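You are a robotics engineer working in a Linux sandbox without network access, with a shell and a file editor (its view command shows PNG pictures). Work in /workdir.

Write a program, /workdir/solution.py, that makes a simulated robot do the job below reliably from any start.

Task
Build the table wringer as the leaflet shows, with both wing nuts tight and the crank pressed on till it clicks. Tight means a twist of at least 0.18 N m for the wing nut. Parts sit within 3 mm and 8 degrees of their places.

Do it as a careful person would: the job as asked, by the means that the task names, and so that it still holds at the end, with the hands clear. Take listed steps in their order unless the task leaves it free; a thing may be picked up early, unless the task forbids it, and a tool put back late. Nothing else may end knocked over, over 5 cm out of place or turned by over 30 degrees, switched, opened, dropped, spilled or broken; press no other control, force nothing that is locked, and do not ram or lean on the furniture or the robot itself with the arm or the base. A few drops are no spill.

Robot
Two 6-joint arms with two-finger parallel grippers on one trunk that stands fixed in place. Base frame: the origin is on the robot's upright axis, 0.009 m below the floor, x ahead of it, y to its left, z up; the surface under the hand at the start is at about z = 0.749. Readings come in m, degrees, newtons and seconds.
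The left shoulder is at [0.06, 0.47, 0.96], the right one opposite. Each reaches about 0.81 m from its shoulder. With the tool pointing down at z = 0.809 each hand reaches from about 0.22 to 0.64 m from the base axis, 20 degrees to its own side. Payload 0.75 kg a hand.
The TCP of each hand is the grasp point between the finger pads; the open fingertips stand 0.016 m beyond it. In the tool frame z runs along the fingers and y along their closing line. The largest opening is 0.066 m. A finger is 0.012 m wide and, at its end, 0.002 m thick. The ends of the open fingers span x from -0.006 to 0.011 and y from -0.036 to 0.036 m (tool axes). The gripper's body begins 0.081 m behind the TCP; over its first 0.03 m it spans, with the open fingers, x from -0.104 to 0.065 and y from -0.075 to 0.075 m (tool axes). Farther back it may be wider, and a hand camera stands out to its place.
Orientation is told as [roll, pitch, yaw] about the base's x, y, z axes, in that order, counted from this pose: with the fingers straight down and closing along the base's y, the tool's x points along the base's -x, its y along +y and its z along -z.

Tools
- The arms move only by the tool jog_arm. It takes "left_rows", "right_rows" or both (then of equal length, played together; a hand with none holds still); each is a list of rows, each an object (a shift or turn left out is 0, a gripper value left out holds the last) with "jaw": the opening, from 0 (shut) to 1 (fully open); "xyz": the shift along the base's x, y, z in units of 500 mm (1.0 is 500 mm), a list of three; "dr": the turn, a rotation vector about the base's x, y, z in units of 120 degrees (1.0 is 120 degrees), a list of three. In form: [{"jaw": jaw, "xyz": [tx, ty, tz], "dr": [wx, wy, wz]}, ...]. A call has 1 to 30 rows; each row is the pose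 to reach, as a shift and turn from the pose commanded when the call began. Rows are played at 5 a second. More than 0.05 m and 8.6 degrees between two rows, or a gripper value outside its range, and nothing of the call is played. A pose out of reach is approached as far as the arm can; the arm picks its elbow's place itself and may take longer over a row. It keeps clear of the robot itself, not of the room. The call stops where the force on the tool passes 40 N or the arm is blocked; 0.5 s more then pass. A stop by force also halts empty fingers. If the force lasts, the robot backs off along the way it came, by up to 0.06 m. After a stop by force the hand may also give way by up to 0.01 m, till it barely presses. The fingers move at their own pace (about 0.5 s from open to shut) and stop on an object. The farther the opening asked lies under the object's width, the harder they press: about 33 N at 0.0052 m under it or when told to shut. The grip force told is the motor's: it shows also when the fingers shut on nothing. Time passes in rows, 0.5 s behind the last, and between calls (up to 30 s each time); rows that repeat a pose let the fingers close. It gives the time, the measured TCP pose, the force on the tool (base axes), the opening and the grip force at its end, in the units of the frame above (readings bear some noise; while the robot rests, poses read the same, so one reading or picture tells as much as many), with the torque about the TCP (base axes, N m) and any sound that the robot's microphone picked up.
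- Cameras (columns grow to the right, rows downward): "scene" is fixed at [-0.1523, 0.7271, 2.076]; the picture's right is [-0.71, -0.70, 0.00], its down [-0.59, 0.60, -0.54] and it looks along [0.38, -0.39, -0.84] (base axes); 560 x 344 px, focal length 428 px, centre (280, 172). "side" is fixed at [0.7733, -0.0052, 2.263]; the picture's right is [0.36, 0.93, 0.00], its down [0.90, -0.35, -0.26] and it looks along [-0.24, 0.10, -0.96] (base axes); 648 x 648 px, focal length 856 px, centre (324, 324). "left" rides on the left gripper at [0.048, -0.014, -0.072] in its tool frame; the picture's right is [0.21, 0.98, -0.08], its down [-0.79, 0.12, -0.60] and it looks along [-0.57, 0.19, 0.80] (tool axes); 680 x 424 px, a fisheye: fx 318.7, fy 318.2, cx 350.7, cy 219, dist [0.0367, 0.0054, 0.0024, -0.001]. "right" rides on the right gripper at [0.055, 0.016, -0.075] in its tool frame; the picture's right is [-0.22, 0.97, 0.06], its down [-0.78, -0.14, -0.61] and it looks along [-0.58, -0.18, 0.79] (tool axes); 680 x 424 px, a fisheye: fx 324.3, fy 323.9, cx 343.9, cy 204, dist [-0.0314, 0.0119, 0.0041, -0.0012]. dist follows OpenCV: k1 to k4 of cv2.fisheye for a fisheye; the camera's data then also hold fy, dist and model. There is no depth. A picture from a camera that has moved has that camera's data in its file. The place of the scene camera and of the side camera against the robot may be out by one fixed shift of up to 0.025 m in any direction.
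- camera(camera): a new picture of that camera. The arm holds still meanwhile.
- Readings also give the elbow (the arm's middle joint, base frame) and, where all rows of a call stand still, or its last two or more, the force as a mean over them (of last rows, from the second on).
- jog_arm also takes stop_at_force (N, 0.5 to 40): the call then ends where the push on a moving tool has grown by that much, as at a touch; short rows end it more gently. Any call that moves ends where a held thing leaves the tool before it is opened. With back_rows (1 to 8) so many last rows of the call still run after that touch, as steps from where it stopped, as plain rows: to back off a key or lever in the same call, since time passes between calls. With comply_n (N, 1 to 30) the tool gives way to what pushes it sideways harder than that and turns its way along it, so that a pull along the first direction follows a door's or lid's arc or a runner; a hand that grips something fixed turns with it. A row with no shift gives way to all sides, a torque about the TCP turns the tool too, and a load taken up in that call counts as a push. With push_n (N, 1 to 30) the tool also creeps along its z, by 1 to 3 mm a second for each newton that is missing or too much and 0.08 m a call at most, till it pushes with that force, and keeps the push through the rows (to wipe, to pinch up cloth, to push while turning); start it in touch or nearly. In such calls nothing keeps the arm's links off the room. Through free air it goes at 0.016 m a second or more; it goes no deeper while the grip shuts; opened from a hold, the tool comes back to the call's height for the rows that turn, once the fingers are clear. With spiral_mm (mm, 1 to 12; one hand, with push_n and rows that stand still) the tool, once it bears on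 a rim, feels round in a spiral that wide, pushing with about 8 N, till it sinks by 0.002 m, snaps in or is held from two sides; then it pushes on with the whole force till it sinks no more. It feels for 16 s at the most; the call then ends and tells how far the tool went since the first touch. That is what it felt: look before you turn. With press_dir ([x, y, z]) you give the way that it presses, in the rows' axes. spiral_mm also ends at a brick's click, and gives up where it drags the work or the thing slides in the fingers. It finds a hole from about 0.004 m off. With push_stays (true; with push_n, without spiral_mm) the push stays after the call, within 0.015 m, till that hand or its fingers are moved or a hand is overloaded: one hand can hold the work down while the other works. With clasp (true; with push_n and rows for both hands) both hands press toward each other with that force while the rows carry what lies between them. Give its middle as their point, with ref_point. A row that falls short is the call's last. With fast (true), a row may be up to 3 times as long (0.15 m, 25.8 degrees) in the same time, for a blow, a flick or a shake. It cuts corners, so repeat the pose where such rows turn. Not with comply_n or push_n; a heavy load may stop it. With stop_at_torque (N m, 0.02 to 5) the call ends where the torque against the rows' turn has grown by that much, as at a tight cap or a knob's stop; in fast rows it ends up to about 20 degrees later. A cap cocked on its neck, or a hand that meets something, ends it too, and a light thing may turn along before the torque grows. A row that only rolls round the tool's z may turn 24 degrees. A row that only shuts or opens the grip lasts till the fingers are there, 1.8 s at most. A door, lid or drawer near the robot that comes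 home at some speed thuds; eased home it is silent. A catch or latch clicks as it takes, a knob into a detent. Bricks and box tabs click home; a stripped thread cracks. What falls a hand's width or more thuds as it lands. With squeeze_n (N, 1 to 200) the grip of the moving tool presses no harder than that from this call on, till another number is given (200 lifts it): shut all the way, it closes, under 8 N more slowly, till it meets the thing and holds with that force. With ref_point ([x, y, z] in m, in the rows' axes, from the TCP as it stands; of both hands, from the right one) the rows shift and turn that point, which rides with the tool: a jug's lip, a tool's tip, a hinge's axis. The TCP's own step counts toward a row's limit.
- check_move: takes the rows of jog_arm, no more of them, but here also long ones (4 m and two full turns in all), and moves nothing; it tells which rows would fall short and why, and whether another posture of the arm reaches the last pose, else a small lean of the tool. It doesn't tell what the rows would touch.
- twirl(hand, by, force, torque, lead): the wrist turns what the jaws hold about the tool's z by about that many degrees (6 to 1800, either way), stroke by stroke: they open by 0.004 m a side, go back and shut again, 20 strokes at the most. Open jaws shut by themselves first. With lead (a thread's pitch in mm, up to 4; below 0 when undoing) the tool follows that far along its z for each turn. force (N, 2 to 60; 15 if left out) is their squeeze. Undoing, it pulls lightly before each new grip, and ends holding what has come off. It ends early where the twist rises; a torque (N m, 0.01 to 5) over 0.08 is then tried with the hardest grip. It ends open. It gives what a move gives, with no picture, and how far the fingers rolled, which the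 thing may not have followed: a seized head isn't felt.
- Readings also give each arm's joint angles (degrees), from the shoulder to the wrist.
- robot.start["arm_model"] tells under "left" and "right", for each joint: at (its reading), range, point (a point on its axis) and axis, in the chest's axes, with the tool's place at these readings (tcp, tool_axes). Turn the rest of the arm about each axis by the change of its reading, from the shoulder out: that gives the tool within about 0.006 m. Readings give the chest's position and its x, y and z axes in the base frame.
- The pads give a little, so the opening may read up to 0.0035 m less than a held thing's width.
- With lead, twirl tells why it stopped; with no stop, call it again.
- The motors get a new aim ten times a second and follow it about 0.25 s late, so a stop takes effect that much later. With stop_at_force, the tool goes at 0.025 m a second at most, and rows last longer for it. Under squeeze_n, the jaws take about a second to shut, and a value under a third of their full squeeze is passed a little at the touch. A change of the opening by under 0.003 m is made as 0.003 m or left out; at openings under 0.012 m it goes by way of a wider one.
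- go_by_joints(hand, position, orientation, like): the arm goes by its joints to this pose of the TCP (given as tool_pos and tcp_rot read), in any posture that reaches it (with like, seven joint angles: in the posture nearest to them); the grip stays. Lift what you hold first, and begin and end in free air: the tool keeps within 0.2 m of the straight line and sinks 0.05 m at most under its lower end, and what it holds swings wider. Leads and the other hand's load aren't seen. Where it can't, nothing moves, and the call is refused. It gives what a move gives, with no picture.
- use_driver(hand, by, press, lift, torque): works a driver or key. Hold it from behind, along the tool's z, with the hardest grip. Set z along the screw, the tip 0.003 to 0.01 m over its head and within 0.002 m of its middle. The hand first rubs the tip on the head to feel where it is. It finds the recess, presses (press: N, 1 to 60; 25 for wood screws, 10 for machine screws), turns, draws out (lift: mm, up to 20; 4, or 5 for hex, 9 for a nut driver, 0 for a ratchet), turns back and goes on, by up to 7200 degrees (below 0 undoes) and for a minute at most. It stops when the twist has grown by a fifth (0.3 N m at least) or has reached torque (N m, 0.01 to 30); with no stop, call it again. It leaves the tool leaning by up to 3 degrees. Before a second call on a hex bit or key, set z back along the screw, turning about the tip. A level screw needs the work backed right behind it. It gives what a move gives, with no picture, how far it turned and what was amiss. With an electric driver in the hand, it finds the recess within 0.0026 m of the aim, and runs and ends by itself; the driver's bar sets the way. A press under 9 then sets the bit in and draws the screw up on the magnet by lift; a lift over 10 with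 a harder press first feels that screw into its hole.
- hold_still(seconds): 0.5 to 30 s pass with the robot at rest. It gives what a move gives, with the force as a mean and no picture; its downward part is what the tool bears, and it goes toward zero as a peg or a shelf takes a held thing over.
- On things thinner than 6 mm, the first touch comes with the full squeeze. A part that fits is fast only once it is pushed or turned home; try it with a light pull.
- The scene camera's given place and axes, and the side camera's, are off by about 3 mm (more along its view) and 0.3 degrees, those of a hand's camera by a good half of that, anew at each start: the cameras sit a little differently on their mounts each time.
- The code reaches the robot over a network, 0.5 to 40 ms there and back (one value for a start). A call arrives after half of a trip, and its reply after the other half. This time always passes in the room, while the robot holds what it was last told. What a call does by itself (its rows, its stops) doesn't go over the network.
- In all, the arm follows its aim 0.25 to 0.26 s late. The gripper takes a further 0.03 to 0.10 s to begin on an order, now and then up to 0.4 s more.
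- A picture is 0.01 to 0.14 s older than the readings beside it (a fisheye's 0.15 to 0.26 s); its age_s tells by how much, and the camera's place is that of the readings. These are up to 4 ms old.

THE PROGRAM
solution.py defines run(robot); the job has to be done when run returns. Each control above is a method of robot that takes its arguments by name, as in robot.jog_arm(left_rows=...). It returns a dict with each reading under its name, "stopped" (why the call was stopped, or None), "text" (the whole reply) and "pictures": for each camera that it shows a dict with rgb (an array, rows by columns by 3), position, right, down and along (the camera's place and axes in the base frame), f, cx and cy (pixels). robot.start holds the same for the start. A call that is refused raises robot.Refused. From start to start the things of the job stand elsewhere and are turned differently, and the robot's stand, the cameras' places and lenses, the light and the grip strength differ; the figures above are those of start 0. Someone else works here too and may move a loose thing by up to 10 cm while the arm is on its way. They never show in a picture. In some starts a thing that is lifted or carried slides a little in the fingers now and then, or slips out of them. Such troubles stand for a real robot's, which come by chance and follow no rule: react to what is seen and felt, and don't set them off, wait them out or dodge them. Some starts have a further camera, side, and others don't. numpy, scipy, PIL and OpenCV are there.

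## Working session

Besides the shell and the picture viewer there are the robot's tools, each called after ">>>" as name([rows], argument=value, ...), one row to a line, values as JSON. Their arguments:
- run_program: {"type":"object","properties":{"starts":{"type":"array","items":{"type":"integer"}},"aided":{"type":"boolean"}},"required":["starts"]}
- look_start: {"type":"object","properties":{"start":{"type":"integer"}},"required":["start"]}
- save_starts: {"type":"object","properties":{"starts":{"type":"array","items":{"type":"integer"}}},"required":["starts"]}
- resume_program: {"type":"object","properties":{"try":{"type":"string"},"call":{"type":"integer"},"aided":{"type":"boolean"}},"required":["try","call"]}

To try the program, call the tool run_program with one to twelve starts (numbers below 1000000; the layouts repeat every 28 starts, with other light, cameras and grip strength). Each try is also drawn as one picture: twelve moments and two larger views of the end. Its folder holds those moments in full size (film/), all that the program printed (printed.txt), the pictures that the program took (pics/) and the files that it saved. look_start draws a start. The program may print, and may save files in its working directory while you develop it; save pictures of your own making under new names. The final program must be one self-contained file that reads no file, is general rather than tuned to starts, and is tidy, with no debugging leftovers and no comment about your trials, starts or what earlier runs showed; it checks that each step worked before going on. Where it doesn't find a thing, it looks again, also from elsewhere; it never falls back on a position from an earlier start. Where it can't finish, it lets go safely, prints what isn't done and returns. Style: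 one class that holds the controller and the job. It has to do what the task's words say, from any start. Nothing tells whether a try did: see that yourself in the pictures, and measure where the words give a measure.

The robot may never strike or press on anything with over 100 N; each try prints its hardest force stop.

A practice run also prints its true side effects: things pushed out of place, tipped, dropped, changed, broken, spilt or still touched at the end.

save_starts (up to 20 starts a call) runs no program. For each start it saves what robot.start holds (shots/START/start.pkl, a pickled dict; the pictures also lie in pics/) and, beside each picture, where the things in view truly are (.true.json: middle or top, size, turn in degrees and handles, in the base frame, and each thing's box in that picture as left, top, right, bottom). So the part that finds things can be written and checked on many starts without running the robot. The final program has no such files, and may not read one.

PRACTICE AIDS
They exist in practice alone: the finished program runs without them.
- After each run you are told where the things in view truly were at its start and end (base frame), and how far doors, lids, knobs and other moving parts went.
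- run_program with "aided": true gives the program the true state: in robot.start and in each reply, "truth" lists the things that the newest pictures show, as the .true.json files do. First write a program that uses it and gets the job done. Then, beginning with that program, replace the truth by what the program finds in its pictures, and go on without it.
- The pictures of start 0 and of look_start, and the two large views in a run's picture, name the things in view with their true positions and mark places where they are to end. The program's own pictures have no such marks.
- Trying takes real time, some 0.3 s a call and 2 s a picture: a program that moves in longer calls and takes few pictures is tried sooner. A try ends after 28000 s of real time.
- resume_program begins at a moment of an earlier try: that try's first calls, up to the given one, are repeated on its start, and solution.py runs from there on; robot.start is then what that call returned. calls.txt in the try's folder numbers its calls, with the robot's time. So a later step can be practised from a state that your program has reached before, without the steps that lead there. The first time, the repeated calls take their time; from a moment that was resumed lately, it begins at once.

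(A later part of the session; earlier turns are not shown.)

```bash
cd /workdir/dev; ./lo 073_start227 0 9999 "panpath|frame frame"
```

```text
 309 493 resumed /workdir/runs/072_start227/ck_end_309.pkl
 309 493 == checkpoint pan1 cpu 1
 309 493 LEG pan left cost 8.9 at [675.7 800.4 757.8] tilt 20 [617.8 784.9 748.2]
 311 498 lying pan s37 w27 n214 [-2.1 5.2 -2 0.1 -0.1 -0.4] 
 313 500 lying pan s40 w25 n155 [0.7 0.3 0.2 0.1 -0.3 -0.1] 
 315 502 grasp pan [-0.1 -0.9 0.1 0.1 0.1 0 ] 
 319 509 LEG pan left cost 2.4 at [616.4 781.7 757.7] tilt 15 seat
 321 512 lying pan s37 w29 n219 [2.3 21.9 -0.9 0 0 0.1] 
 321 512 SETBACK it has moved [fit_part>advance>grasp]
Setback: it has moved.
 323 515 LEG pan left cost 1.9 at [618.8 803.6 757.7] tilt 15 seat
 325 517 lying pan s35 w32 n216 [0 -0.9 -0.8 -0.1 -0.1 0 ] 
 327 519 lying pan s32 w25 n161 [0.5 0 -0.1 0.1 -0.1 -0.1] 
 328 520 grasp pan [0.6 -0.5 0.9 0 0 0 ] 
 331 523 load pan s29 w28 n104 [0 -0.2 0.1 -0.4 -0.1 0.4] dw -0.1
 334 532 load pan s15 w14 n100 [0 0.2 -1.1 -0.5 10.3 -1.4] dw -0.1
 334 532 lineup pan [3.3 -4.9 17.5 -0.6 -10.8 0.9] 
 337 535 load pan s42 w35 n105 [0 0.1 0.3 0 3.2 1 ] dw -0.1
 337 535 lineup pan [1.8 0.6 -2.2 -0.5 -3.2 -1 ] 
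 339 537 load pan s43 w37 n105 [0 0 0 -0.1 0 0.1] dw -0.1
 339 537 lineup pan [1.4 0.9 0.9 -0.4 0 0.2] 
 351 556 seated pan s39 w24 n325 [11.5 22.7 3.6 1.7 -0.6 -0.1] 
 351 556 SEAT pan [25.4 -1.5 3.5 0.3 -1.9 -0.2] [26.4 -0.5 4.9] tilt 2 yaw 66.0 z [0.754, 0.781]
 353 560 seated pan s54 w46 n143 [11.7 24.2 2.5 1.3 -1.3 0.1] 
 353 560 SEAT pan [26.7 -1.4 3.2 0.5 -1.9 -0.2] [26.4 -0.5 4.9] tilt 2 yaw 66.0 z [0.754, 0.781]
 355 564 seated pan s35 w30 n253 [13.1 22.9 2.5 1.6 -0.9 -0.3] 
 355 564 SEAT pan [25.5 -1.6 3.7 0.1 -2.1 -0.2] [26.4 -0.5 4.9] tilt 2 yaw 66.0 z [0.754, 0.781]
 357 568 seated pan s44 w36 n211 [14.3 23.3 2.9 1.3 -1.9 -0.5] 
 357 568 SEAT pan [26.6 -1.5 3.6 -0.4 -1.1 0.2] [26.4 -0.5 4.9] tilt 2 yaw 66.0 z [0.754, 0.781]
 357 568 SETBACK it does not sit right [persist>fit_part]
Setback: it does not sit right.
 359 572 LEG pan left cost 0.0 at [467.7 541.3 768.8] tilt 1 seat
 361 576 lying pan s45 w40 n210 [-0.3 0.4 -0.1 0.3 0.1 -0.3] 
 363 578 lying pan s39 w25 n141 [0.4 -0.1 0 0.1 -0.1 0 ] 
 365 580 grasp pan [0.9 -0.4 -0.2 0.3 -0.1 -0.1] 
 368 582 load pan s46 w25 n98 [0 0 -1.8 -2 0.1 0.1] dw -0.1
 370 584 load pan s46 w25 n97 [0 -0.1 -0.8 -0.6 0 0 ] dw -0.1
 370 584 lineup pan [-1 0.1 13.1 -0.8 0.1 0.2] 
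 372 586 load pan s46 w25 n97 [0 0 -0.1 -0.1 0 0 ] dw -0.1
 372 586 lineup pan [-1.4 0.1 0.7 -0.8 0.2 0 ] 
 375 591 STOP jog_arm stopped in row 4 (left hand): the force on the tool passed its limit at 66 N (the readings are from after the stop); the commanded pose is now the measured one
 385 604 seated pan s41 w36 n272 [-2.4 -1.5 -0.6 0.1 0.9 0 ] 
 385 604 SEAT pan [-2.3 1.6 -0.7 1.1 0.3 0 ] [-1.7 1.4 1.9] tilt 0 yaw 66.0 z [0.754, 0.773]
 387 609 seated pan s39 w34 n260 [-1 -1.5 -1.1 -0.3 -0.8 0.1] 
 387 609 SEAT pan [-2 1.2 0.1 0.1 -0.2 0.2] [-1.7 1.4 1.9] tilt 0 yaw 66.0 z [0.754, 0.773]
 387 609 DONE
 388 612 == checkpoint end cpu 14
```

```bash
cd /workdir/dev; ./lo 073_start227 339 383 "frame frame|seated|SEAT|lying|load"; grep -E "^ *(37[3-6]) " ../runs/073_start227/moves.txt | cut -c1-300; cd ../runs; grep -h -B1 -E "STOP.*limit at ([5-9][0-9]|1[0-9][0-9]) N" 06[6-9]*/out.txt 07*/out.txt | sed 's/  */ /g' | cut -c1-130
```

```text
Setback: it has moved.
 339 537 lineup pan [1.4 0.9 0.9 -0.4 0 0.2] 
 340 538 panpath pan [-7.9 4.9 14.8 3.9 1.4 -0.2] 
 341 540 panpath pan [-8.7 4.4 6.9 4.1 1.8 -0.1] 
 342 541 panpath pan [-8.2 -1.8 7 4.1 1.9 0.2] 
 343 543 panpath pan [2.2 -1.7 7 4.2 2 -0.2] 
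 344 545 panpath pan [2.2 -2 3.3 -0.1 0.4 0.3] 
 345 546 panpath pan [1.6 -1.9 2.9 -0.9 0 1 ] 
 346 548 panpath pan [3 -1.8 3.3 -0.3 -0.1 -0.7] 
 347 549 panpath pan [2.1 -1.3 2.7 -0.6 0.1 0 ] 
 357 568 SETBACK it does not sit right [persist>fit_part]
Setback: it does not sit right.
 359 572 LEG pan left cost 0.0 at [467.7 541.3 768.8] tilt 1 seat
 365 580 grasp pan [0.9 -0.4 -0.2 0.3 -0.1 -0.1] 
 370 584 lineup pan [-1 0.1 13.1 -0.8 0.1 0.2] 
 372 586 lineup pan [-1.4 0.1 0.7 -0.8 0.2 0 ] 
 373 588 panpath pan [-7.4 4 16.3 3.9 1.6 0 ] 
 374 589 panpath pan [-7.5 4.5 9.2 3.9 1.5 0 ] 
 375 591 STOP jog_arm stopped in row 4 (left hand): the force on the tool passed its limit at 66 N (the readings are from after the stop); the commanded pose is now the measured one
 375 591 panpath pan [-7.6 -1.1 6.1 4.9 1.1 -0.1] 
 376 592 panpath pan [3.2 -1.9 4.6 3.7 2.6 0.2] 
 377 594 panpath pan [2.9 -1.8 0.1 -0.5 0.9 0.4] 
 378 596 panpath pan [1.7 -0.2 0 -0.6 0.8 1.2] 
 379 597 panpath pan [1.7 -0.6 0 -0.5 0.5 -1.2] 
 380 599 panpath pan [0.1 1 -0.5 -0.5 0.8 -0.1] 
373 push slip_pan_in 6 dq [-1.   2.8 -3.2  0.9  5.4 -1.5] eq [ 0.1 -0.1 -0.2  0.1  0.1  0.1] err [ 1.   1.   1.4  0.1 -0.2 -0.1] sag [-0.1  1.   0.6  0.  -0.1 -0.2] q [  3.4  35.   92.8  -3.5  58.5 117.5] lag [ 1.2  2.6  8.9 -0.9 -1.9  0.7] left False
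374 push slip_pan_in 4 dq [-0.1  1.4  0.3 -0.1 -1.6 -0.1] eq [ 0.1 -0.7  0.   0.1  0.5  0.1] err [ 0.5  1.1  5.3  0.1 -0.2 -0.1] sag [-0.1  1.   0.6  0.  -0.1 -0.2] q [  3.4  35.8  93.1  -3.5  57.4 117.4] lag [ 0.9 -3.1  1.4  0.1  5.4 -0.1] left False
375 push slip_pan_in 4 dq [-0.6  1.6 -1.9 -0.3  0.4 -0.4] eq [-0.1  0.1 -0.3  1.1  1.  -0.7] err [-1.5  2.7  0.8  1.   0.8 -0. ] sag [-0.1  1.   0.6  0.  -0.1 -0.2] q [  2.7  37.5  90.8  -2.6  58.8 116.3] lag [-0.9 10.2  5.9  0.2 -1.1 -1.6] left False
376 push slip_pan_in 5 dq [ 2.2  0.6 -1.3 -0.7 -0.4  2. ] eq [-0.1 -0.   0.1 -1.3  0.4  1. ] err [-2.3 -4.9 -0.1 -1.1  0.5 -0.3] sag [-0.1  1.   0.6  0.  -0.1 -0.2] q [  4.7  38.1  89.7  -4.5  58.9 119.2] lag [ -3.7   3.4  11.6 -10.3   4.8   6.9] left False
 878 1357 clamp at frame [ 1.3 -5.1 0.1 -0.1 0.2 -0.3] T eng 16.7 yz [ -1.9 -25.4] tilt 92 cream -1.7 grey -1.7
 880 1359 STOP jog_arm stopped in row 1 (left hand): the force on the tool passed its limit at 53 N (the readings are from after t
--
 989 1595 grasp wing [ 0.7 1.5 1.9 -0.5 0.2 0.8] 
 990 1595 STOP jog_arm stopped in row 1 (left hand): the force on the tool passed its limit at 63 N (the readings are from after t
--
 755 1165 clamp at frame [-0.3 -4. 0.3 0.1 0. 0. ] T eng 17.2 yz [ 0.7 -26.4] tilt 94 cream -0.8 grey -2.2
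 757 1167 STOP jog_arm stopped in row 1 (left hand): the force on the tool passed its limit at 50 N (the readings are from after t
--
 918 1428 clamp at frame [ 0.1 -5.1 -1.7 -0.2 -0.3 0.1] T eng 17.8 yz [ -0.3 -26.5] tilt 92 cream -1.7 grey -1.0
 920 1430 STOP jog_arm stopped in row 1 (left hand): the force on the tool passed its limit at 51 N (the readings are from after t
--
 328 505 grasp bar [ 1. -0.4 6.5 -0.1 -0.7 -0.2] 
 329 506 STOP jog_arm stopped in row 1 (left hand): the force on the tool passed its limit at 67 N (the readings are from after th
--
 358 561 grasp bar [ 1.1 2. 2.1 -0.4 -0.5 1. ] 
 359 562 STOP jog_arm stopped in row 1 (left hand): the force on the tool passed its limit at 54 N (the readings are from after th
--
 903 1417 clamp at frame [ 0. -4.4 0.6 -0.4 -0.3 0.6] T eng 16.9 yz [ -1.6 -24.8] tilt 91 cream -4.0 grey -1.0
 905 1419 STOP jog_arm stopped in row 1 (left hand): the force on the tool passed its limit at 54 N (the readings are from after t
--
 374 589 panpath pan [-7.5 4.5 9.2 3.9 1.5 0. ] 
 375 591 STOP jog_arm stopped in row 4 (left hand): the force on the tool passed its limit at 66 N (the readings are from after th
```

```bash
cd /workdir/dev; python final.py /tmp/f.py; cat xb.py; ./mk dev/harness.py dev/xb.py; df -h /workdir | tail -1
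```

```text
2999 lines
no doc: __init__
def main(J):
    J.build()
/dev/vda        252G   18G   64G  22% /
```

>>> run_program(starts=[240,255,234,232,239,251,248], aided=true)

```text
start 240: the program ran to its end; ended at 1774 s after 1127 calls; force stops 1, the hardest at 50 N; side effects: none; picture: runs/074_start240/film.png
truly, at the start (base frame, m): green wringer frame middle [0.579, -0.034, 0.855], turned -99.0 degrees; white drip pan middle [0.471, 0.206, 0.756], turned 9.0 degrees; wooden bearing block middle [0.323, -0.422, 0.757], turned 145.0 degrees; wooden bearing block middle [0.255, -0.254, 0.757], turned -84.0 degrees; brass pressure block middle [0.449, -0.015, 0.771], turned -107.0 degrees; brass pressure block middle [0.299, -0.343, 0.771], turned -110.0 degrees; red rubber buffer middle [0.331, -0.287, 0.757], turned -130.0 degrees; red rubber buffer middle [0.494, -0.253, 0.757], turned 18.0 degrees; cream drive roller middle [0.371, -0.045, 0.774], turned -16.0 degrees; grey top roller middle [0.301, -0.011, 0.774], turned 164.0 degrees; green top bar middle [0.56, 0.37, 0.754], turned -11.0 degrees; wing nut middle [0.603, 0.445, 0.754], turned -100.0 degrees; wing nut middle [0.341, 0.321, 0.754], turned -65.0 degrees; green wringer crank middle [0.449, -0.362, 0.76], turned -2.0 degrees; wooden roller rest middle [0.339, -0.022, 0.762], turned -106.0 degrees
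truly, at the end (base frame, m): green wringer frame middle [0.439, 0.426, 0.855], turned -79.0 degrees; white drip pan middle [0.441, 0.425, 0.765], turned 101.0 degrees; wooden bearing block middle [0.412, 0.565, 0.82], turned -79.0 degrees; wooden bearing block middle [0.465, 0.286, 0.82], turned 101.0 degrees; brass pressure block middle [0.412, 0.565, 0.901], turned 101.0 degrees; brass pressure block middle [0.465, 0.286, 0.901], turned -79.0 degrees; red rubber buffer middle [0.464, 0.286, 0.925], turned -33.0 degrees; cream drive roller middle [0.44, 0.415, 0.833], turned -169.0 degrees; grey top roller middle [0.44, 0.426, 0.874], turned 11.0 degrees; green top bar middle [0.44, 0.427, 0.944], turned -79.0 degrees; wing nut middle [0.434, 0.57, 0.962], turned -173.0 degrees; wing nut middle [0.488, 0.291, 0.962], turned 142.0 degrees; green wringer crank middle [0.481, 0.219, 0.804], turned 11.0 degrees

start 255: the program ran to its end; ended at 1436 s after 891 calls; force stops 0; side effects: none; picture: runs/074_start255/film.png
truly, at the start (base frame, m): green wringer frame middle [0.597, 0.199, 0.856], turned -176.0 degrees; white drip pan middle [0.471, 0.496, 0.755], turned -5.0 degrees; wooden bearing block middle [0.538, -0.102, 0.756], turned 109.0 degrees; wooden bearing block middle [0.282, 0.401, 0.756], turned 38.0 degrees; brass pressure block middle [0.568, -0.025, 0.77], turned -171.0 degrees; brass pressure block middle [0.433, 0.052, 0.77], turned -112.0 degrees; red rubber buffer middle [0.332, -0.26, 0.756], turned 152.0 degrees; red rubber buffer middle [0.504, 0.019, 0.756], turned -168.0 degrees; cream drive roller middle [0.328, 0.163, 0.773], turned -178.0 degrees; grey top roller middle [0.26, 0.179, 0.773], turned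 -2.0 degrees; green top bar middle [0.489, 0.691, 0.753], turned 173.0 degrees; wing nut middle [0.209, 0.553, 0.753], turned 139.0 degrees; wing nut middle [0.4, -0.257, 0.753], turned 48.0 degrees; green wringer crank middle [0.377, -0.129, 0.759], turned -25.0 degrees; wooden roller rest middle [0.287, 0.175, 0.76], turned -88.0 degrees; wringer leaflet middle [0.734, -0.199, 0.876], turned -89.0 degrees
truly, at the end (base frame, m): green wringer frame middle [0.457, 0.414, 0.856], turned 136.0 degrees; white drip pan middle [0.459, 0.414, 0.764], turned -44.0 degrees; wooden bearing block middle [0.561, 0.313, 0.82], turned 136.0 degrees; wooden bearing block middle [0.353, 0.516, 0.82], turned -44.0 degrees; brass pressure block middle [0.352, 0.515, 0.903], turned 136.0 degrees; brass pressure block middle [0.561, 0.313, 0.903], turned -44.0 degrees; red rubber buffer middle [0.56, 0.313, 0.927], turned 169.0 degrees; red rubber buffer middle [0.351, 0.515, 0.927], turned 119.0 degrees; cream drive roller middle [0.449, 0.421, 0.833], turned -134.0 degrees; grey top roller middle [0.459, 0.413, 0.876], turned 46.0 degrees; green top bar middle [0.459, 0.414, 0.947], turned 136.0 degrees; wing nut middle [0.337, 0.498, 0.965], turned -130.0 degrees; wing nut middle [0.545, 0.296, 0.965], turned -178.0 degrees; green wringer crank middle [0.299, 0.56, 0.804], turned -134.0 degrees

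start 234: the program ran to its end; ended at 1806 s after 1127 calls; force stops 0; side effects: none; picture: runs/074_start234/film.png
truly, at the start (base frame, m): green wringer frame middle [0.577, -0.001, 0.845], turned 36.0 degrees; white drip pan middle [0.521, 0.204, 0.75], turned -179.0 degrees; wooden bearing block middle [0.346, -0.427, 0.751], turned -63.0 degrees; wooden bearing block middle [0.396, 0.27, 0.751], turned 146.0 degrees; brass pressure block middle [0.31, -0.304, 0.764], turned 104.0 degrees; brass pressure block middle [0.244, -0.319, 0.764], turned -160.0 degrees; red rubber buffer middle [0.417, -0.296, 0.75], turned 87.0 degrees; red rubber buffer middle [0.435, -0.225, 0.75], turned -26.0 degrees; cream drive roller middle [0.35, -0.08, 0.767], turned -16.0 degrees; grey top roller middle [0.284, -0.048, 0.767], turned -16.0 degrees; green top bar middle [0.512, 0.348, 0.748], turned -16.0 degrees; wing nut middle [0.328, 0.239, 0.748], turned 172.0 degrees; wing nut middle [0.593, -0.385, 0.748], turned 84.0 degrees; green wringer crank middle [0.472, -0.362, 0.754], turned -21.0 degrees; wooden roller rest middle [0.32, -0.059, 0.755], turned -106.0 degrees; wringer leaflet middle [0.755, -0.453, 0.883], turned -93.0 degrees
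truly, at the end (base frame, m): green wringer frame middle [0.39, 0.443, 0.845], turned -64.0 degrees; white drip pan middle [0.391, 0.442, 0.758], turned 116.0 degrees; wooden bearing block middle [0.331, 0.564, 0.811], turned -64.0 degrees; wooden bearing block middle [0.45, 0.32, 0.811], turned 116.0 degrees; brass pressure block middle [0.45, 0.32, 0.888], turned 116.0 degrees; brass pressure block middle [0.331, 0.564, 0.888], turned -64.0 degrees; red rubber buffer middle [0.45, 0.32, 0.911], turned -65.0 degrees; red rubber buffer middle [0.331, 0.564, 0.911], turned -50.0 degrees; cream drive roller middle [0.394, 0.432, 0.823], turned -154.0 degrees; grey top roller middle [0.391, 0.444, 0.863], turned -154.0 degrees; green top bar middle [0.392, 0.443, 0.929], turned -64.0 degrees; wing nut middle [0.47, 0.33, 0.947], turned -119.0 degrees; wing nut middle [0.35, 0.574, 0.947], turned -125.0 degrees; green wringer crank middle [0.477, 0.26, 0.795], turned -154.0 degrees

start 232: the program ran to its end; ended at 1355 s after 867 calls; force stops 0; side effects: none; picture: runs/074_start232/film.png
truly, at the start (base frame, m): green wringer frame middle [0.529, 0.019, 0.831], turned -109.0 degrees; white drip pan middle [0.601, 0.274, 0.743], turned -171.0 degrees; wooden bearing block middle [0.442, -0.245, 0.744], turned 176.0 degrees; wooden bearing block middle [0.517, -0.2, 0.744], turned -168.0 degrees; brass pressure block middle [0.621, -0.364, 0.756], turned -176.0 degrees; brass pressure block middle [0.594, -0.184, 0.756], turned -150.0 degrees; red rubber buffer middle [0.548, -0.52, 0.743], turned 0.0 degrees; red rubber buffer middle [0.401, 0.162, 0.743], turned -94.0 degrees; cream drive roller middle [0.311, -0.1, 0.758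], turned 3.0 degrees; grey top roller middle [0.38, -0.108, 0.758], turned 3.0 degrees; green top bar middle [0.604, 0.515, 0.741], turned -2.0 degrees; wing nut middle [0.663, -0.211, 0.741], turned 108.0 degrees; wing nut middle [0.416, 0.282, 0.741], turned -139.0 degrees; green wringer crank middle [0.456, -0.374, 0.746], turned 18.0 degrees; wooden roller rest middle [0.346, -0.099, 0.747], turned -87.0 degrees
truly, at the end (base frame, m): green wringer frame middle [0.452, 0.379, 0.831], turned -93.0 degrees; white drip pan middle [0.453, 0.378, 0.75], turned 87.0 degrees; wooden bearing block middle [0.459, 0.506, 0.8], turned -93.0 degrees; wooden bearing block middle [0.444, 0.254, 0.8], turned -93.0 degrees; brass pressure block middle [0.445, 0.254, 0.871], turned -93.0 degrees; brass pressure block middle [0.46, 0.506, 0.871], turned -93.0 degrees; red rubber buffer middle [0.446, 0.254, 0.892], turned -108.0 degrees; cream drive roller middle [0.451, 0.369, 0.811], turned -3.0 degrees; grey top roller middle [0.451, 0.381, 0.848], turned 177.0 degrees; green top bar middle [0.451, 0.378, 0.91], turned -93.0 degrees; wing nut middle [0.479, 0.505, 0.926], turned 134.0 degrees; wing nut middle [0.464, 0.252, 0.926], turned 98.0 degrees; green wringer crank middle [0.451, 0.191, 0.787], turned -3.0 degrees

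start 239: the program ran to its end; ended at 1526 s after 962 calls; force stops 1, the hardest at 40 N; side effects: none; picture: runs/074_start239/film.png
truly, at the start (base frame, m): green wringer frame middle [0.571, 0.009, 0.829], turned 97.0 degrees; white drip pan middle [0.519, 0.283, 0.741], turned 8.0 degrees; wooden bearing block middle [0.553, -0.341, 0.742], turned -78.0 degrees; wooden bearing block middle [0.361, 0.181, 0.742], turned 5.0 degrees; brass pressure block middle [0.661, -0.198, 0.754], turned 13.0 degrees; brass pressure block middle [0.397, -0.45, 0.754], turned 40.0 degrees; red rubber buffer middle [0.523, -0.455, 0.742], turned -174.0 degrees; red rubber buffer middle [0.357, -0.391, 0.742], turned 94.0 degrees; cream drive roller middle [0.438, -0.096, 0.757], turned 3.0 degrees; grey top roller middle [0.37, -0.088, 0.757], turned -177.0 degrees; green top bar middle [0.517, 0.49, 0.739], turned 150.0 degrees; wing nut middle [0.464, -0.331, 0.74], turned 178.0 degrees; wing nut middle [0.346, 0.319, 0.74], turned 45.0 degrees; green wringer crank middle [0.628, -0.305, 0.745], turned -6.0 degrees; wooden roller rest middle [0.405, -0.087, 0.746], turned -87.0 degrees
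truly, at the end (base frame, m): green wringer frame middle [0.425, 0.374, 0.829], turned 53.0 degrees; white drip pan middle [0.427, 0.374, 0.749], turned -127.0 degrees; wooden bearing block middle [0.349, 0.275, 0.798], turned -127.0 degrees; wooden bearing block middle [0.502, 0.475, 0.798], turned 53.0 degrees; brass pressure block middle [0.35, 0.275, 0.869], turned -127.0 degrees; brass pressure block middle [0.502, 0.474, 0.869], turned 53.0 degrees; red rubber buffer middle [0.35, 0.274, 0.89], turned 178.0 degrees; red rubber buffer middle [0.503, 0.474, 0.89], turned 92.0 degrees; cream drive roller middle [0.431, 0.383, 0.809], turned 143.0 degrees; grey top roller middle [0.425, 0.373, 0.846], turned -37.0 degrees; green top bar middle [0.427, 0.375, 0.907], turned 53.0 degrees; wing nut middle [0.486, 0.486, 0.923], turned 115.0 degrees; wing nut middle [0.333, 0.287, 0.923], turned -130.0 degrees; green wringer crank middle [0.539, 0.523, 0.783], turned -38.0 degrees

start 251: the program ran to its end; ended at 1680 s after 1073 calls; force stops 0; side effects: none; picture: runs/074_start251/film.png
truly, at the start (base frame, m): green wringer frame middle [0.54, -0.071, 0.844], turned 72.0 degrees; white drip pan middle [0.613, 0.232, 0.751], turned 95.0 degrees; wooden bearing block middle [0.439, -0.545, 0.752], turned -102.0 degrees; wooden bearing block middle [0.639, -0.396, 0.752], turned -83.0 degrees; brass pressure block middle [0.354, -0.271, 0.765], turned 10.0 degrees; brass pressure block middle [0.683, -0.353, 0.765], turned 34.0 degrees; red rubber buffer middle [0.31, -0.341, 0.752], turned 81.0 degrees; red rubber buffer middle [0.32, -0.195, 0.752], turned -102.0 degrees; cream drive roller middle [0.405, -0.023, 0.765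], turned -17.0 degrees; grey top roller middle [0.33, -0.003, 0.768], turned -177.0 degrees; green top bar middle [0.56, 0.536, 0.749], turned -172.0 degrees; wing nut middle [0.464, 0.329, 0.749], turned 121.0 degrees; wing nut middle [0.382, 0.206, 0.749], turned 62.0 degrees; green wringer crank middle [0.473, -0.359, 0.755], turned -8.0 degrees; wooden roller rest middle [0.367, -0.001, 0.756], turned -87.0 degrees
truly, at the end (base frame, m): green wringer frame middle [0.447, 0.351, 0.844], turned 55.0 degrees; white drip pan middle [0.449, 0.351, 0.759], turned 55.0 degrees; wooden bearing block middle [0.371, 0.242, 0.811], turned 55.0 degrees; wooden bearing block middle [0.524, 0.46, 0.811], turned 55.0 degrees; brass pressure block middle [0.524, 0.46, 0.886], turned -125.0 degrees; brass pressure block middle [0.371, 0.242, 0.886], turned 55.0 degrees; red rubber buffer middle [0.525, 0.46, 0.909], turned 115.0 degrees; red rubber buffer middle [0.372, 0.242, 0.909], turned -95.0 degrees; cream drive roller middle [0.454, 0.36, 0.823], turned -35.0 degrees; grey top roller middle [0.446, 0.351, 0.862], turned -35.0 degrees; green top bar middle [0.448, 0.351, 0.927], turned 55.0 degrees; wing nut middle [0.506, 0.472, 0.944], turned 125.0 degrees; wing nut middle [0.353, 0.254, 0.944], turned 127.0 degrees; green wringer crank middle [0.56, 0.514, 0.796], turned 145.0 degrees

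start 248: the program ran to its end; ended at 1631 s after 1041 calls; force stops 1, the hardest at 46 N; side effects: none; picture: runs/074_start248/film.png
truly, at the start (base frame, m): green wringer frame middle [0.476, -0.09, 0.854], turned -113.0 degrees; white drip pan middle [0.563, 0.182, 0.753], turned -3.0 degrees; wooden bearing block middle [0.399, -0.408, 0.754], turned 43.0 degrees; wooden bearing block middle [0.296, -0.497, 0.754], turned 108.0 degrees; brass pressure block middle [0.312, -0.265, 0.768], turned 50.0 degrees; brass pressure block middle [0.541, -0.294, 0.768], turned -20.0 degrees; red rubber buffer middle [0.264, 0.325, 0.754], turned 34.0 degrees; red rubber buffer middle [0.338, 0.264, 0.754], turned -83.0 degrees; cream drive roller middle [0.326, -0.009, 0.771], turned -7.0 degrees; grey top roller middle [0.251, 0.014, 0.771], turned 173.0 degrees; green top bar middle [0.596, 0.483, 0.751], turned 24.0 degrees; wing nut middle [0.398, -0.327, 0.751], turned 119.0 degrees; wing nut middle [0.268, -0.339, 0.751], turned -53.0 degrees; green wringer crank middle [0.506, -0.37, 0.757], turned 1.0 degrees; wooden roller rest middle [0.29, 0.009, 0.758], turned -97.0 degrees
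truly, at the end (base frame, m): green wringer frame middle [0.464, 0.325, 0.854], turned -95.0 degrees; white drip pan middle [0.464, 0.325, 0.761], turned -95.0 degrees; wooden bearing block middle [0.452, 0.18, 0.818], turned 85.0 degrees; wooden bearing block middle [0.475, 0.468, 0.818], turned 85.0 degrees; brass pressure block middle [0.452, 0.18, 0.9], turned 85.0 degrees; brass pressure block middle [0.476, 0.468, 0.9], turned -95.0 degrees; red rubber buffer middle [0.451, 0.18, 0.924], turned -110.0 degrees; red rubber buffer middle [0.476, 0.469, 0.924], turned -124.0 degrees; cream drive roller middle [0.462, 0.313, 0.831], turned 175.0 degrees; grey top roller middle [0.465, 0.325, 0.873], turned -5.0 degrees; green top bar middle [0.463, 0.324, 0.943], turned -95.0 degrees; wing nut middle [0.475, 0.179, 0.962], turned 127.0 degrees; wing nut middle [0.499, 0.467, 0.962], turned -137.0 degrees; green wringer crank middle [0.448, 0.11, 0.801], turned -5.0 degrees
```

```bash
cd /workdir/dev; ./sb 074 | cut -c1-170; python fin.py 074; tail -qn1 ../runs/074*/printed.txt | cut -c1-100; cat fin.py
```

```text
== 074_start232
; 66 <plac>; 99 it has moved [clear_away>advance>grasp]; 451 <buff1>; 453 it has moved [fit_part>advance>grasp]; 781 <cran1>; 846 snap; 850 <cent>; The wringer is built.;
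== 074_start234
; 416 <crea1>; 419 it has moved [fit_part>advance>grasp]; 966 <cran1>; 1061 snap; 1065 <cent>; The wringer is built.; 1127 <end>
== 074_start239
; 58 <plac>; 67 STOP the force on the tool pas; 67 it is not held as it should be [clear_away>advance>check_load](+1); 581 <wing1>; 606 it sits askew in the fingers [adva
== 074_start240
; 59 <plac>; 210 STOP the force on the tool pas; 408 <crea1>; 439 STOP the arm was blocked; the ; 439 the arm was stopped on its way [advance>insert>travel]; 442 STOP the
== 074_start248
; 232 <pan1>; 265 it does not sit right [persist>fit_part]; 370 <crea1>; 377 STOP the held thing left the t; 377 it has slipped out of the fingers [line>follow>follow]; 5
== 074_start251
; 58 <plac>; 186 STOP the held thing left the t; 189 it has slipped out of the fingers [push>follow>follow]; 431 <crea1>; 442 STOP the arm was blocked; the ; 442 the arm 
== 074_start255
; 690 <cran1>; 789 snap; 793 <cent>; The wringer is built.; 891 <end>
074_start232 pan 1.7 bea 1.6 bea 0.8 cre 1.4 gre 2.2 bra 2.3 bra 1.8 buf 2.3[-1.6  1.4 -0.9] buf 0.7 bar 1.6 win 0.9 win 1.0 cra 2.4[-2.4  0.   0. ]
074_start234 pan 1.7 bea 1.1 bea 1.3 cre 1.3 gre 1.4 bra 1.9 bra 2.1 buf 1.0 buf 1.3 bar 2.0 win 1.1 win 0.6 cra 1.2
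074_start239 pan 2.3 bea 1.6 bea 0.6 cre 0.8 gre 1.0 bra 1.5 bra 1.8 buf 1.8 buf 1.3 bar 2.3 win 0.7 win 0.5 cra 0.5
074_start240 pan 2.5[1.4 1.8 1.2] bea 0.9 bea 0.9 cre 2.0 gre 1.3 bra 1.5 bra 1.5 buf 1.6 buf 1.6 bar 1.6 win 0.4 win 0.8 cra 1.8
074_start248 pan 0.9 bea 1.0 bea 1.2 cre 1.5 gre 1.0 bra 1.6 bra 1.7 buf 1.7 buf 0.6 bar 1.4 win 0.4 win 0.6 cra 1.3
074_start251 pan 2.3[ 1.1 -1.6  1.2] bea 0.5 bea 0.6 cre 0.9 gre 1.0 bra 1.9 bra 1.9 buf 1.4 buf 1.5 bar 1.2 win 0.3 win 0.2 cra 1.6
074_start255 pan 2.7[-1.4 -1.4  1.8] bea 0.6 bea 0.7 cre 2.4[-2.3  0.6  0.2] gre 2.2 bra 1.6 bra 1.3 buf 2.0 buf 1.3 bar 2.2 win 1.1 win 0.4 cra 3.1[-3.1  0.   0. ]
# final true errors of all parts: python fin.py 061
from lib import *
TN={'bar':'top bar','pan':'drip','grey roller':'grey top','cream roller':'cream','crank':'crank','buffer':'buffer','brass block':'brass','wing nut':'nut','bearing':'bearing'}
for d in sorted(glob.glob('../runs/%s*'%sys.argv[1])):
    c=pickle.load(open(glob.glob(d+'/ck_end*')[0],'rb')); V,seen=pickle.load(open(d+'/views.pkl','rb'))
    T=[o for _,x in seen[-40:] for o in x]; f=[o for o in T if 'frame' in o['name']][-1]; k=max(f['size'])/.31
    B=[np.array(o['centre']) for o in seen[-1][1] if 'bearing' in o['name']]; h=heading(c['frame'].pose[:3,0])
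    if len(B)==2 and abs(wrap(heading(B[0]-B[1])-h,180))<4: h+=wrap(heading(B[0]-B[1])-h,180)
    F=inv(shift(*f['centre'][:2],f['foot_top_z'][0])@rz(h)); K=make_kinds(k); out=[]
    for n in STAGES:
        for e in SIDES[:K[n].count]:
            p=apply(seat_of(n,e,k),K[n].form.centre); O=[apply(F,np.array(o['centre']))-p for o in T if TN[n] in o['name']][-K[n].count:]
            if not O: out.append(n[:3]+'?'); continue
            o=min(O,key=norm)*1e3
            if n=='crank': o[1:]=0
            out.append('%s %.1f%s'%(n[:3],norm(o),o.round(1) if norm(o)>2.3 else ''))
    print(d[8:],*out)
```

```bash
cd /workdir; cat src/k_fasten.py
```

```text
    # ------------------------------------------------------------ nuts and crank

    def turn(self, arm, nut, grip, *angles, free=False):
        """Rolls the tool clockwise about a nut's axis; gives the twist that it then exerts."""
        self.line(arm, *nut @ rz(-np.array(angles, float)) @ grip, pace=0.07, free=free)
        return -read_tool(self.reply, arm.name)[:3, 2] @ self.reply[arm.name + "_moment"]

    def check_wings(self, arm, misses):
        """Makes sure that a nut is held upright, and by the very tips of its wings."""
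        if arm.hold[2, 2] > -np.cos(np.radians(13)) or arm.grip.width - arm.width > (2.8 + misses / 3) * MM:
            raise Setback("it sits askew in the fingers")

    def feel_for_stud(self, arm, base, seat, entry):
        """Sets a nut down here and there round its stud; gives the pose that it is pressed towards.

        That is where it has sunk on, or else where it got deepest.
        """
        drift, tried = np.zeros(2), []
        for aside in (0, 0), (0, 0), *ring(1.4, 6), None:
            aim = min(tried, key=lambda one: one[0])[1] if aside is None else shift(*aside - drift) @ seat
            off = self.lower(arm, base, aim, entry + 0.003, entry - 0.008, pace=0.004)
            if off[2] < 0.0045:
                break
            drift, tried = drift + (off[:2] - drift) / (len(tried) + 1.5), [*tried, (off[2], aim)]
        return base @ shift(z=entry - 0.008) @ aim

    def start_nut(self, arm, seat):
        """Turns a nut, held by the tips of its wings, onto its stud until it bears a pull."""
        lined_up, entry, _ = np.array(STAGES["wing nut"]) * self.scale * MM
        misses = sum(nut.failures for nut in self.named("wing nut") if not nut.seated) - 1
        self.check_wings(arm, misses)
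        seats = seat @ rz(np.arange(0, 360, 5))
        seat = seats[np.abs(solve(arm, self.frame.pose @ seats @ inv(arm.hold))[:, 5] + 155).argmin()]
        aim = shift(*rz(152 * misses)[:2, 0] * MM * (misses > 2)) @ seat
        self.travel(arm, self.frame.pose @ shift(z=lined_up + 0.012) @ aim @ inv(arm.hold))
        base, grip = self.line_up(arm, shift(z=lined_up) @ aim), inv(arm.hold)
        self.check_wings(arm, misses)
        angles = np.arange(0, 311, 10)
        free = leeway(solve(arm, base @ shift(z=entry + 0.004) @ aim @ rz(-angles) @ grip)) > -3
        most = angles[np.cumprod(free) > 0].max(initial=0)
        if most < 240:
            raise Setback("the wrist cannot turn it far enough")
        self.turn(arm, self.feel_for_stud(arm, base, aim, entry), grip, most / 3, most * 2 / 3, most)
        resting = arm.tool
        self.line(arm, shift(z=0.01) @ resting, pace=0.006, free=False)
        base = self.see_frame(self.check_load(arm))
        off = gap(arm.load.pose, base @ seat)
        self.trace("pulltest %.1f" % (gap(arm.tool, resting)[2] * 1e3), None, arm.load, misfit("wing nut", inv(base) @ arm.load.pose, shift(z=entry) @ seat))
        if off[2] > entry + 0.001 or norm(off[:2]) > 0.0045:
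            raise Setback("its thread does not catch")
        self.line(arm, resting, pace=0.006, free=False)
        self.leave_at(arm, shift(z=THREAD) @ self.frame.pose @ seat)

    def tighten(self, nut):
        """Runs a nut down by its boss; where that slips, the fingers' edges drive its wings."""
        arm, opening = self.arms["left"], nut.kind.grips[0].opening
        seat, grip = seat_of("wing nut", nut.end, self.scale), shift(z=0.0095) @ DOWN @ inv(TIP)
        height = max(gap(nut.pose, self.frame.pose @ seat)[2], 0)
        seat = seat @ rz(solve(arm, self.frame.pose @ seat @ grip)[5])   # its angles are the wrist's
        self.travel(arm, shift(z=height + 0.03) @ self.frame.pose @ seat @ grip, opening)
        view = self.look(arm)
        seat = self.see_frame(view) @ seat
        seat = level(seat, seat[2, 3])
        priors = [expect(nut.kind.form, seat @ shift(z=height) @ rz(yaw), (1, 1, 2, 0.3, 0.3, 8))
                  for yaw in range(0, 180, 20)]
        found = max((track(view, prior, self.bodies(nut), 300) for prior in priors), key=lambda f: f.score)
        self.trace("nut", view, nut, found)
        if found.score < 0.2:
            self.lose(nut)
            raise Setback("it is not on its stud")
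        roll, twist = wrap(heading(seat[:3, 0]) - heading(found.pose[:3, 0]) + 150, 180) - 60, 0
        self.turn(arm, seat @ shift(z=height + 0.03), grip, roll, free=True)
        for _ in range(22):
            axis = seat @ shift(z=height)
            self.turn(arm, axis, grip, (arm.joints[5] + roll) / 2, roll, free=True)
            self.settle(arm, axis @ rz(-roll) @ grip, 2, 1)
            self.set_jaws(arm, 0)
            self.trace("boss w%.1f" % (arm.width * 1e3), None, nut, gap(arm.tool, seat @ rz(-roll) @ grip))
            if not 0.008 <= arm.width < 0.02:
                raise Setback("the fingers missed its boss")
            twist = 0
            while twist < TIGHT and roll < (60 if twist < SNUG else 152):
                roll += 45 if twist < SNUG else 8
                twist = max(twist, self.turn(arm, axis, grip, roll))
                self.trace("twist %.2f" % twist, None, nut, gap(arm.tool, axis @ rz(-roll) @ grip))
            self.set_jaws(arm, opening)
            nut.pose = axis @ rz(90 - roll + 38 * (twist >= TIGHT))
            if twist >= TIGHT:
                break
            roll -= 180 if twist < SNUG else 195
            height = max(height - PITCH / 2, 0)
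        self.withdraw(arm, back=0.04)
        if twist < TIGHT:
            raise Setback("it does not get tight")
        return True

    def feel_for_shaft(self, arm, base, seat):
        """Rubs the hub lightly across the shaft's end, this way and that, until it has slid on."""
        def place():
            return gap(inv(base) @ arm.tool @ arm.hold, seat)[:3]

        centre, offset, drag, idle = np.zeros(2), np.zeros(2), 1.0, 0
        for way in rz(152 * np.arange(45))[:, :2, 0]:
            before, reach = place(), min(0.5 + 0.7 * idle, 3 + 0.1 * idle) * MM
            self.trace("feel %.1f d%.1f" % (reach * 1e3, drag), None, arm.load, gap(inv(base) @ arm.tool @ arm.hold, seat))
            pose = base @ shift(before[0], *(centre + offset + reach * way)) @ seat @ inv(arm.hold)
            force = [-2.5 - 0.12 * idle - 1.5 * (before[0] < 15 * MM), *(min(drag, idle / 2) * way)]
            patience = np.interp(before[0] / MM, [3, 7, 9], [-1, 3, 20])
            if idle > patience or self.push(arm, pose, base[:3, :3] @ force, 6):
                break
            lag, idle = centre + reach * way - place()[1:], idle + 1
            offset, drag = offset + 0.15 * lag, np.clip(drag + 0.15 * lag @ way / MM, 0, 2.5)
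            if before[0] - place()[0] > MM and place()[0] < 20 * MM * self.scale:
                centre = centre + min(0.1 + 0.2 * idle, 0.7) * (place()[1:] - centre)
                offset, idle = offset / 2, 0
        return place()[0] < 8 * MM

    def slip_crank_on(self, arm, seat):
        """Slides the crank's hub onto the shaft, up to its catch."""
        self.snapped, base = False, self.frame.pose
        lined_up, entry, _ = np.array(STAGES["crank"]) * self.scale * MM
        self.travel(arm, base @ shift(lined_up, 0, 0.015) @ seat @ inv(arm.hold))
        for _ in range(3):
            for ahead in (22, 16, 12, 8, 4, 0):   # small steps, from which the joints' sag is learnt
                tool = base @ shift(entry + ahead * MM) @ seat @ inv(arm.hold)
                self.line(arm, tool, pace=0.006, free=ahead > 0)
                if ahead in (22, 12):
                    base = self.see_frame(self.check_load(arm), 2, 0.5)
            if (self.feel_for_shaft(arm, base, seat) and self.check_load(arm)
                    and self.feel_for_shaft(arm, base, seat)):   # once more, in case it slid in the fingers
                depth = gap(inv(base) @ arm.tool @ arm.hold, seat)[0]
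                self.ease_off_crank(arm, -base[:3, 0])
                self.expect_rollers(min(depth - 2 * MM, 0))
                return self.leave_at(arm, self.frame.pose @ shift(depth) @ seat_of("crank", 1, self.scale))
            self.line(arm, shift(*base[:3, 0] * 0.03) @ arm.tool, pace=0.008)
        raise Setback("it does not go on")

    def ease_off_crank(self, arm, inward):
        """Lets go with a finger braking the hub, so that the handle sinks without shaking it off."""
        resting, width, side = arm.tool, arm.width, np.copysign(1, -arm.tool[2, 1])
        self.set_jaws(arm, 0, 4)
        for room in (0.002, 0.004, 0.006):
            self.push(arm, resting @ shift(y=side * room), 7 * side * resting[:3, 1] + inward)
            self.set_jaws(arm, width + 2 * room)
            self.trace("feel open", None, arm.load, gap(arm.tool, resting))
        self.push(arm, resting, inward, 50)
        self.trace("feel eased", None, arm.load, gap(arm.tool, resting))

    def press_crank(self, crank):
        """Sees to it that the crank has clicked home."""
        if not self.snapped:
            error, hub = self.seat_error(crank), HUB_END * self.scale * MM
            start, goal = hub + error[0], (125 * self.scale + 61) * MM
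            if start > goal + MM:
                self.prod(1, start, goal, AXIS, droop=0.022 * max(error[4], 0))
            self.clamp_crank()
        if not self.snapped:   # pushed to their stop, the rollers leave it no room to click
            self.persist(self.centre_rollers, tries=2)
        if not self.snapped:
            raise Setback("it does not click home")
        return True

    def clamp_crank(self):
        """Squeezes the crank's hub towards the cheek, with the inner finger holding the shaft."""
        arm, paths = self.arms["left"], clamp_paths(self.scale)
        easiest = effort(arm, self.frame.pose @ paths, OPEN, self.surroundings(), 0).max(1).argmin()
        side, path = SIDES[easiest], paths[easiest]
        self.travel(arm, self.frame.pose @ path[0], OPEN)
        base = self.see_frame(self.look(arm))
        for tool in base @ path[1:4]:
            self.line(arm, tool, pace=0.005)
        for tool, lean in zip(base @ path[4:], (0, 2.5, 2)):   # it feels its way along the cheek
            stopped = self.push(arm, tool, lean * base[:3, 0], 6)
            astride = not stopped and norm(gap(arm.tool, tool)[:2]) < 0.007
            self.trace("clamp at", None, self.frame, gap(inv(base) @ arm.tool, inv(base) @ tool))
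            if not astride:
                break
        else:
            self.push(arm, base @ path[-1], base[:3, :3] @ [0, 6 * side, -24])
            self.set_jaws(arm, 0)
            self.trace("clamp shut %.1f" % (arm.width * 1e3), None, self.frame, gap(inv(base) @ arm.tool, path[-1]))
            if not self.snapped:   # let go at once, the catch would throw the crank off
                self.set_jaws(arm, 0, 2)
            self.set_jaws(arm, OPEN)
            self.push(arm, tool, base[:3, 0])
            self.expect_rollers(-5 * MM)
        self.push(arm, base @ path[5], base[:3, 0] * astride, 6)
        self.line(arm, *base @ path[[3, 0]], pace=0.01)
        if not astride:
            raise Setback("the fingers do not get astride its hub")

    def expect_rollers(self, offset):
        """Notes how far along the rollers have slid together, and with them a crank that is on."""
        for thing in self.things:
            name = thing.kind.name
            if name in ("cream roller", "grey roller", "crank") and thing.placed:
                thing.pose = self.frame.pose @ shift(offset) @ seat_of(name, 1, self.scale)

    def centre_rollers(self):
        """Pushes the worse of the rollers back by its shaft's end; tells whether both then sit.

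        For each end it learns how much farther than meant the fingers push it.
        """
        rollers, meant = [self.named(name)[0] for name in ("cream roller", "grey roller")], None
        for allowed in np.linspace(1.4, 2.2, 5) * MM:
            offs = [self.seat_error(roller)[0] for roller in rollers]
            if meant:
                end, upper, short = meant
                self.overshoots[end, upper] += np.clip(0.8 * (short - end * offs[upper]), -MM, 2 * MM)
            upper = np.abs(offs).argmax()
            if abs(offs[upper]) < (2.2 * MM if abs(np.mean(offs)) < 0.6 * MM else allowed):
                return True
            end, x = int(np.sign(offs[upper])), 156 if upper or offs[0] < 0 else HUB_END
            short = min(0.45 * np.ptp(offs), 1.5 * MM)   # it draws the other one along
            meant, early = (end, upper, short), np.clip(self.overshoots[end, upper], -2 * MM, 4 * MM)
            home = x * self.scale * MM + early
            self.prod(end, home + abs(offs[upper]), home + short, AXIS + 40 * upper)
            self.expect_rollers(0.2 * np.mean(offs))
        return False

    def prod(self, end, start, goal, height, droop=0.0):
        """Pushes what stands out at an end of the wringer from one x to another, by the fingertips."""
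        arm, way = self.arms["left"], np.array([-end, 0, 0])
        tools = rz(90 - 90 * end) @ shift(goal, 0, height * self.scale * MM) @ PRODS
        ahead = shift(end * (start - goal), 0, -droop)
        ends = self.frame.pose @ np.array([SAME, shift(*-way * 0.016) @ ahead])[:, None] @ tools
        ground = self.surroundings(*self.named("crank") * int(height > 100))
        costs = effort(arm, ends, 0, ground, 0).max(0) - 3 * tools[:, :3, 2] @ way
        if np.isinf(costs.min()):
            raise Setback("no finger can reach its end")
        tool = tools[costs.argmin()]
        self.travel(arm, ends[1, costs.argmin()] @ shift(z=-0.06), OPEN)
        base = self.see_frame(self.look(arm), 2, 0.5)
        self.set_jaws(arm, 0)
        for back in (0.016, 0.01, 0.006, 0.003, 0):
            self.line(arm, base @ ahead @ shift(*-way * back) @ tool, pace=0.006, free=back > 0.004)
        self.shove(arm, base @ tool, base[:3, :3] @ way, 24)
        self.trace("prod %.1f" % ((start - goal) * 1e3), None, self.frame, gap(inv(base) @ arm.tool, tool))
        clear = base @ ahead @ shift(*-way * 0.008) @ tool
        self.line(arm, clear, clear @ shift(z=-0.06), pace=0.012)
```

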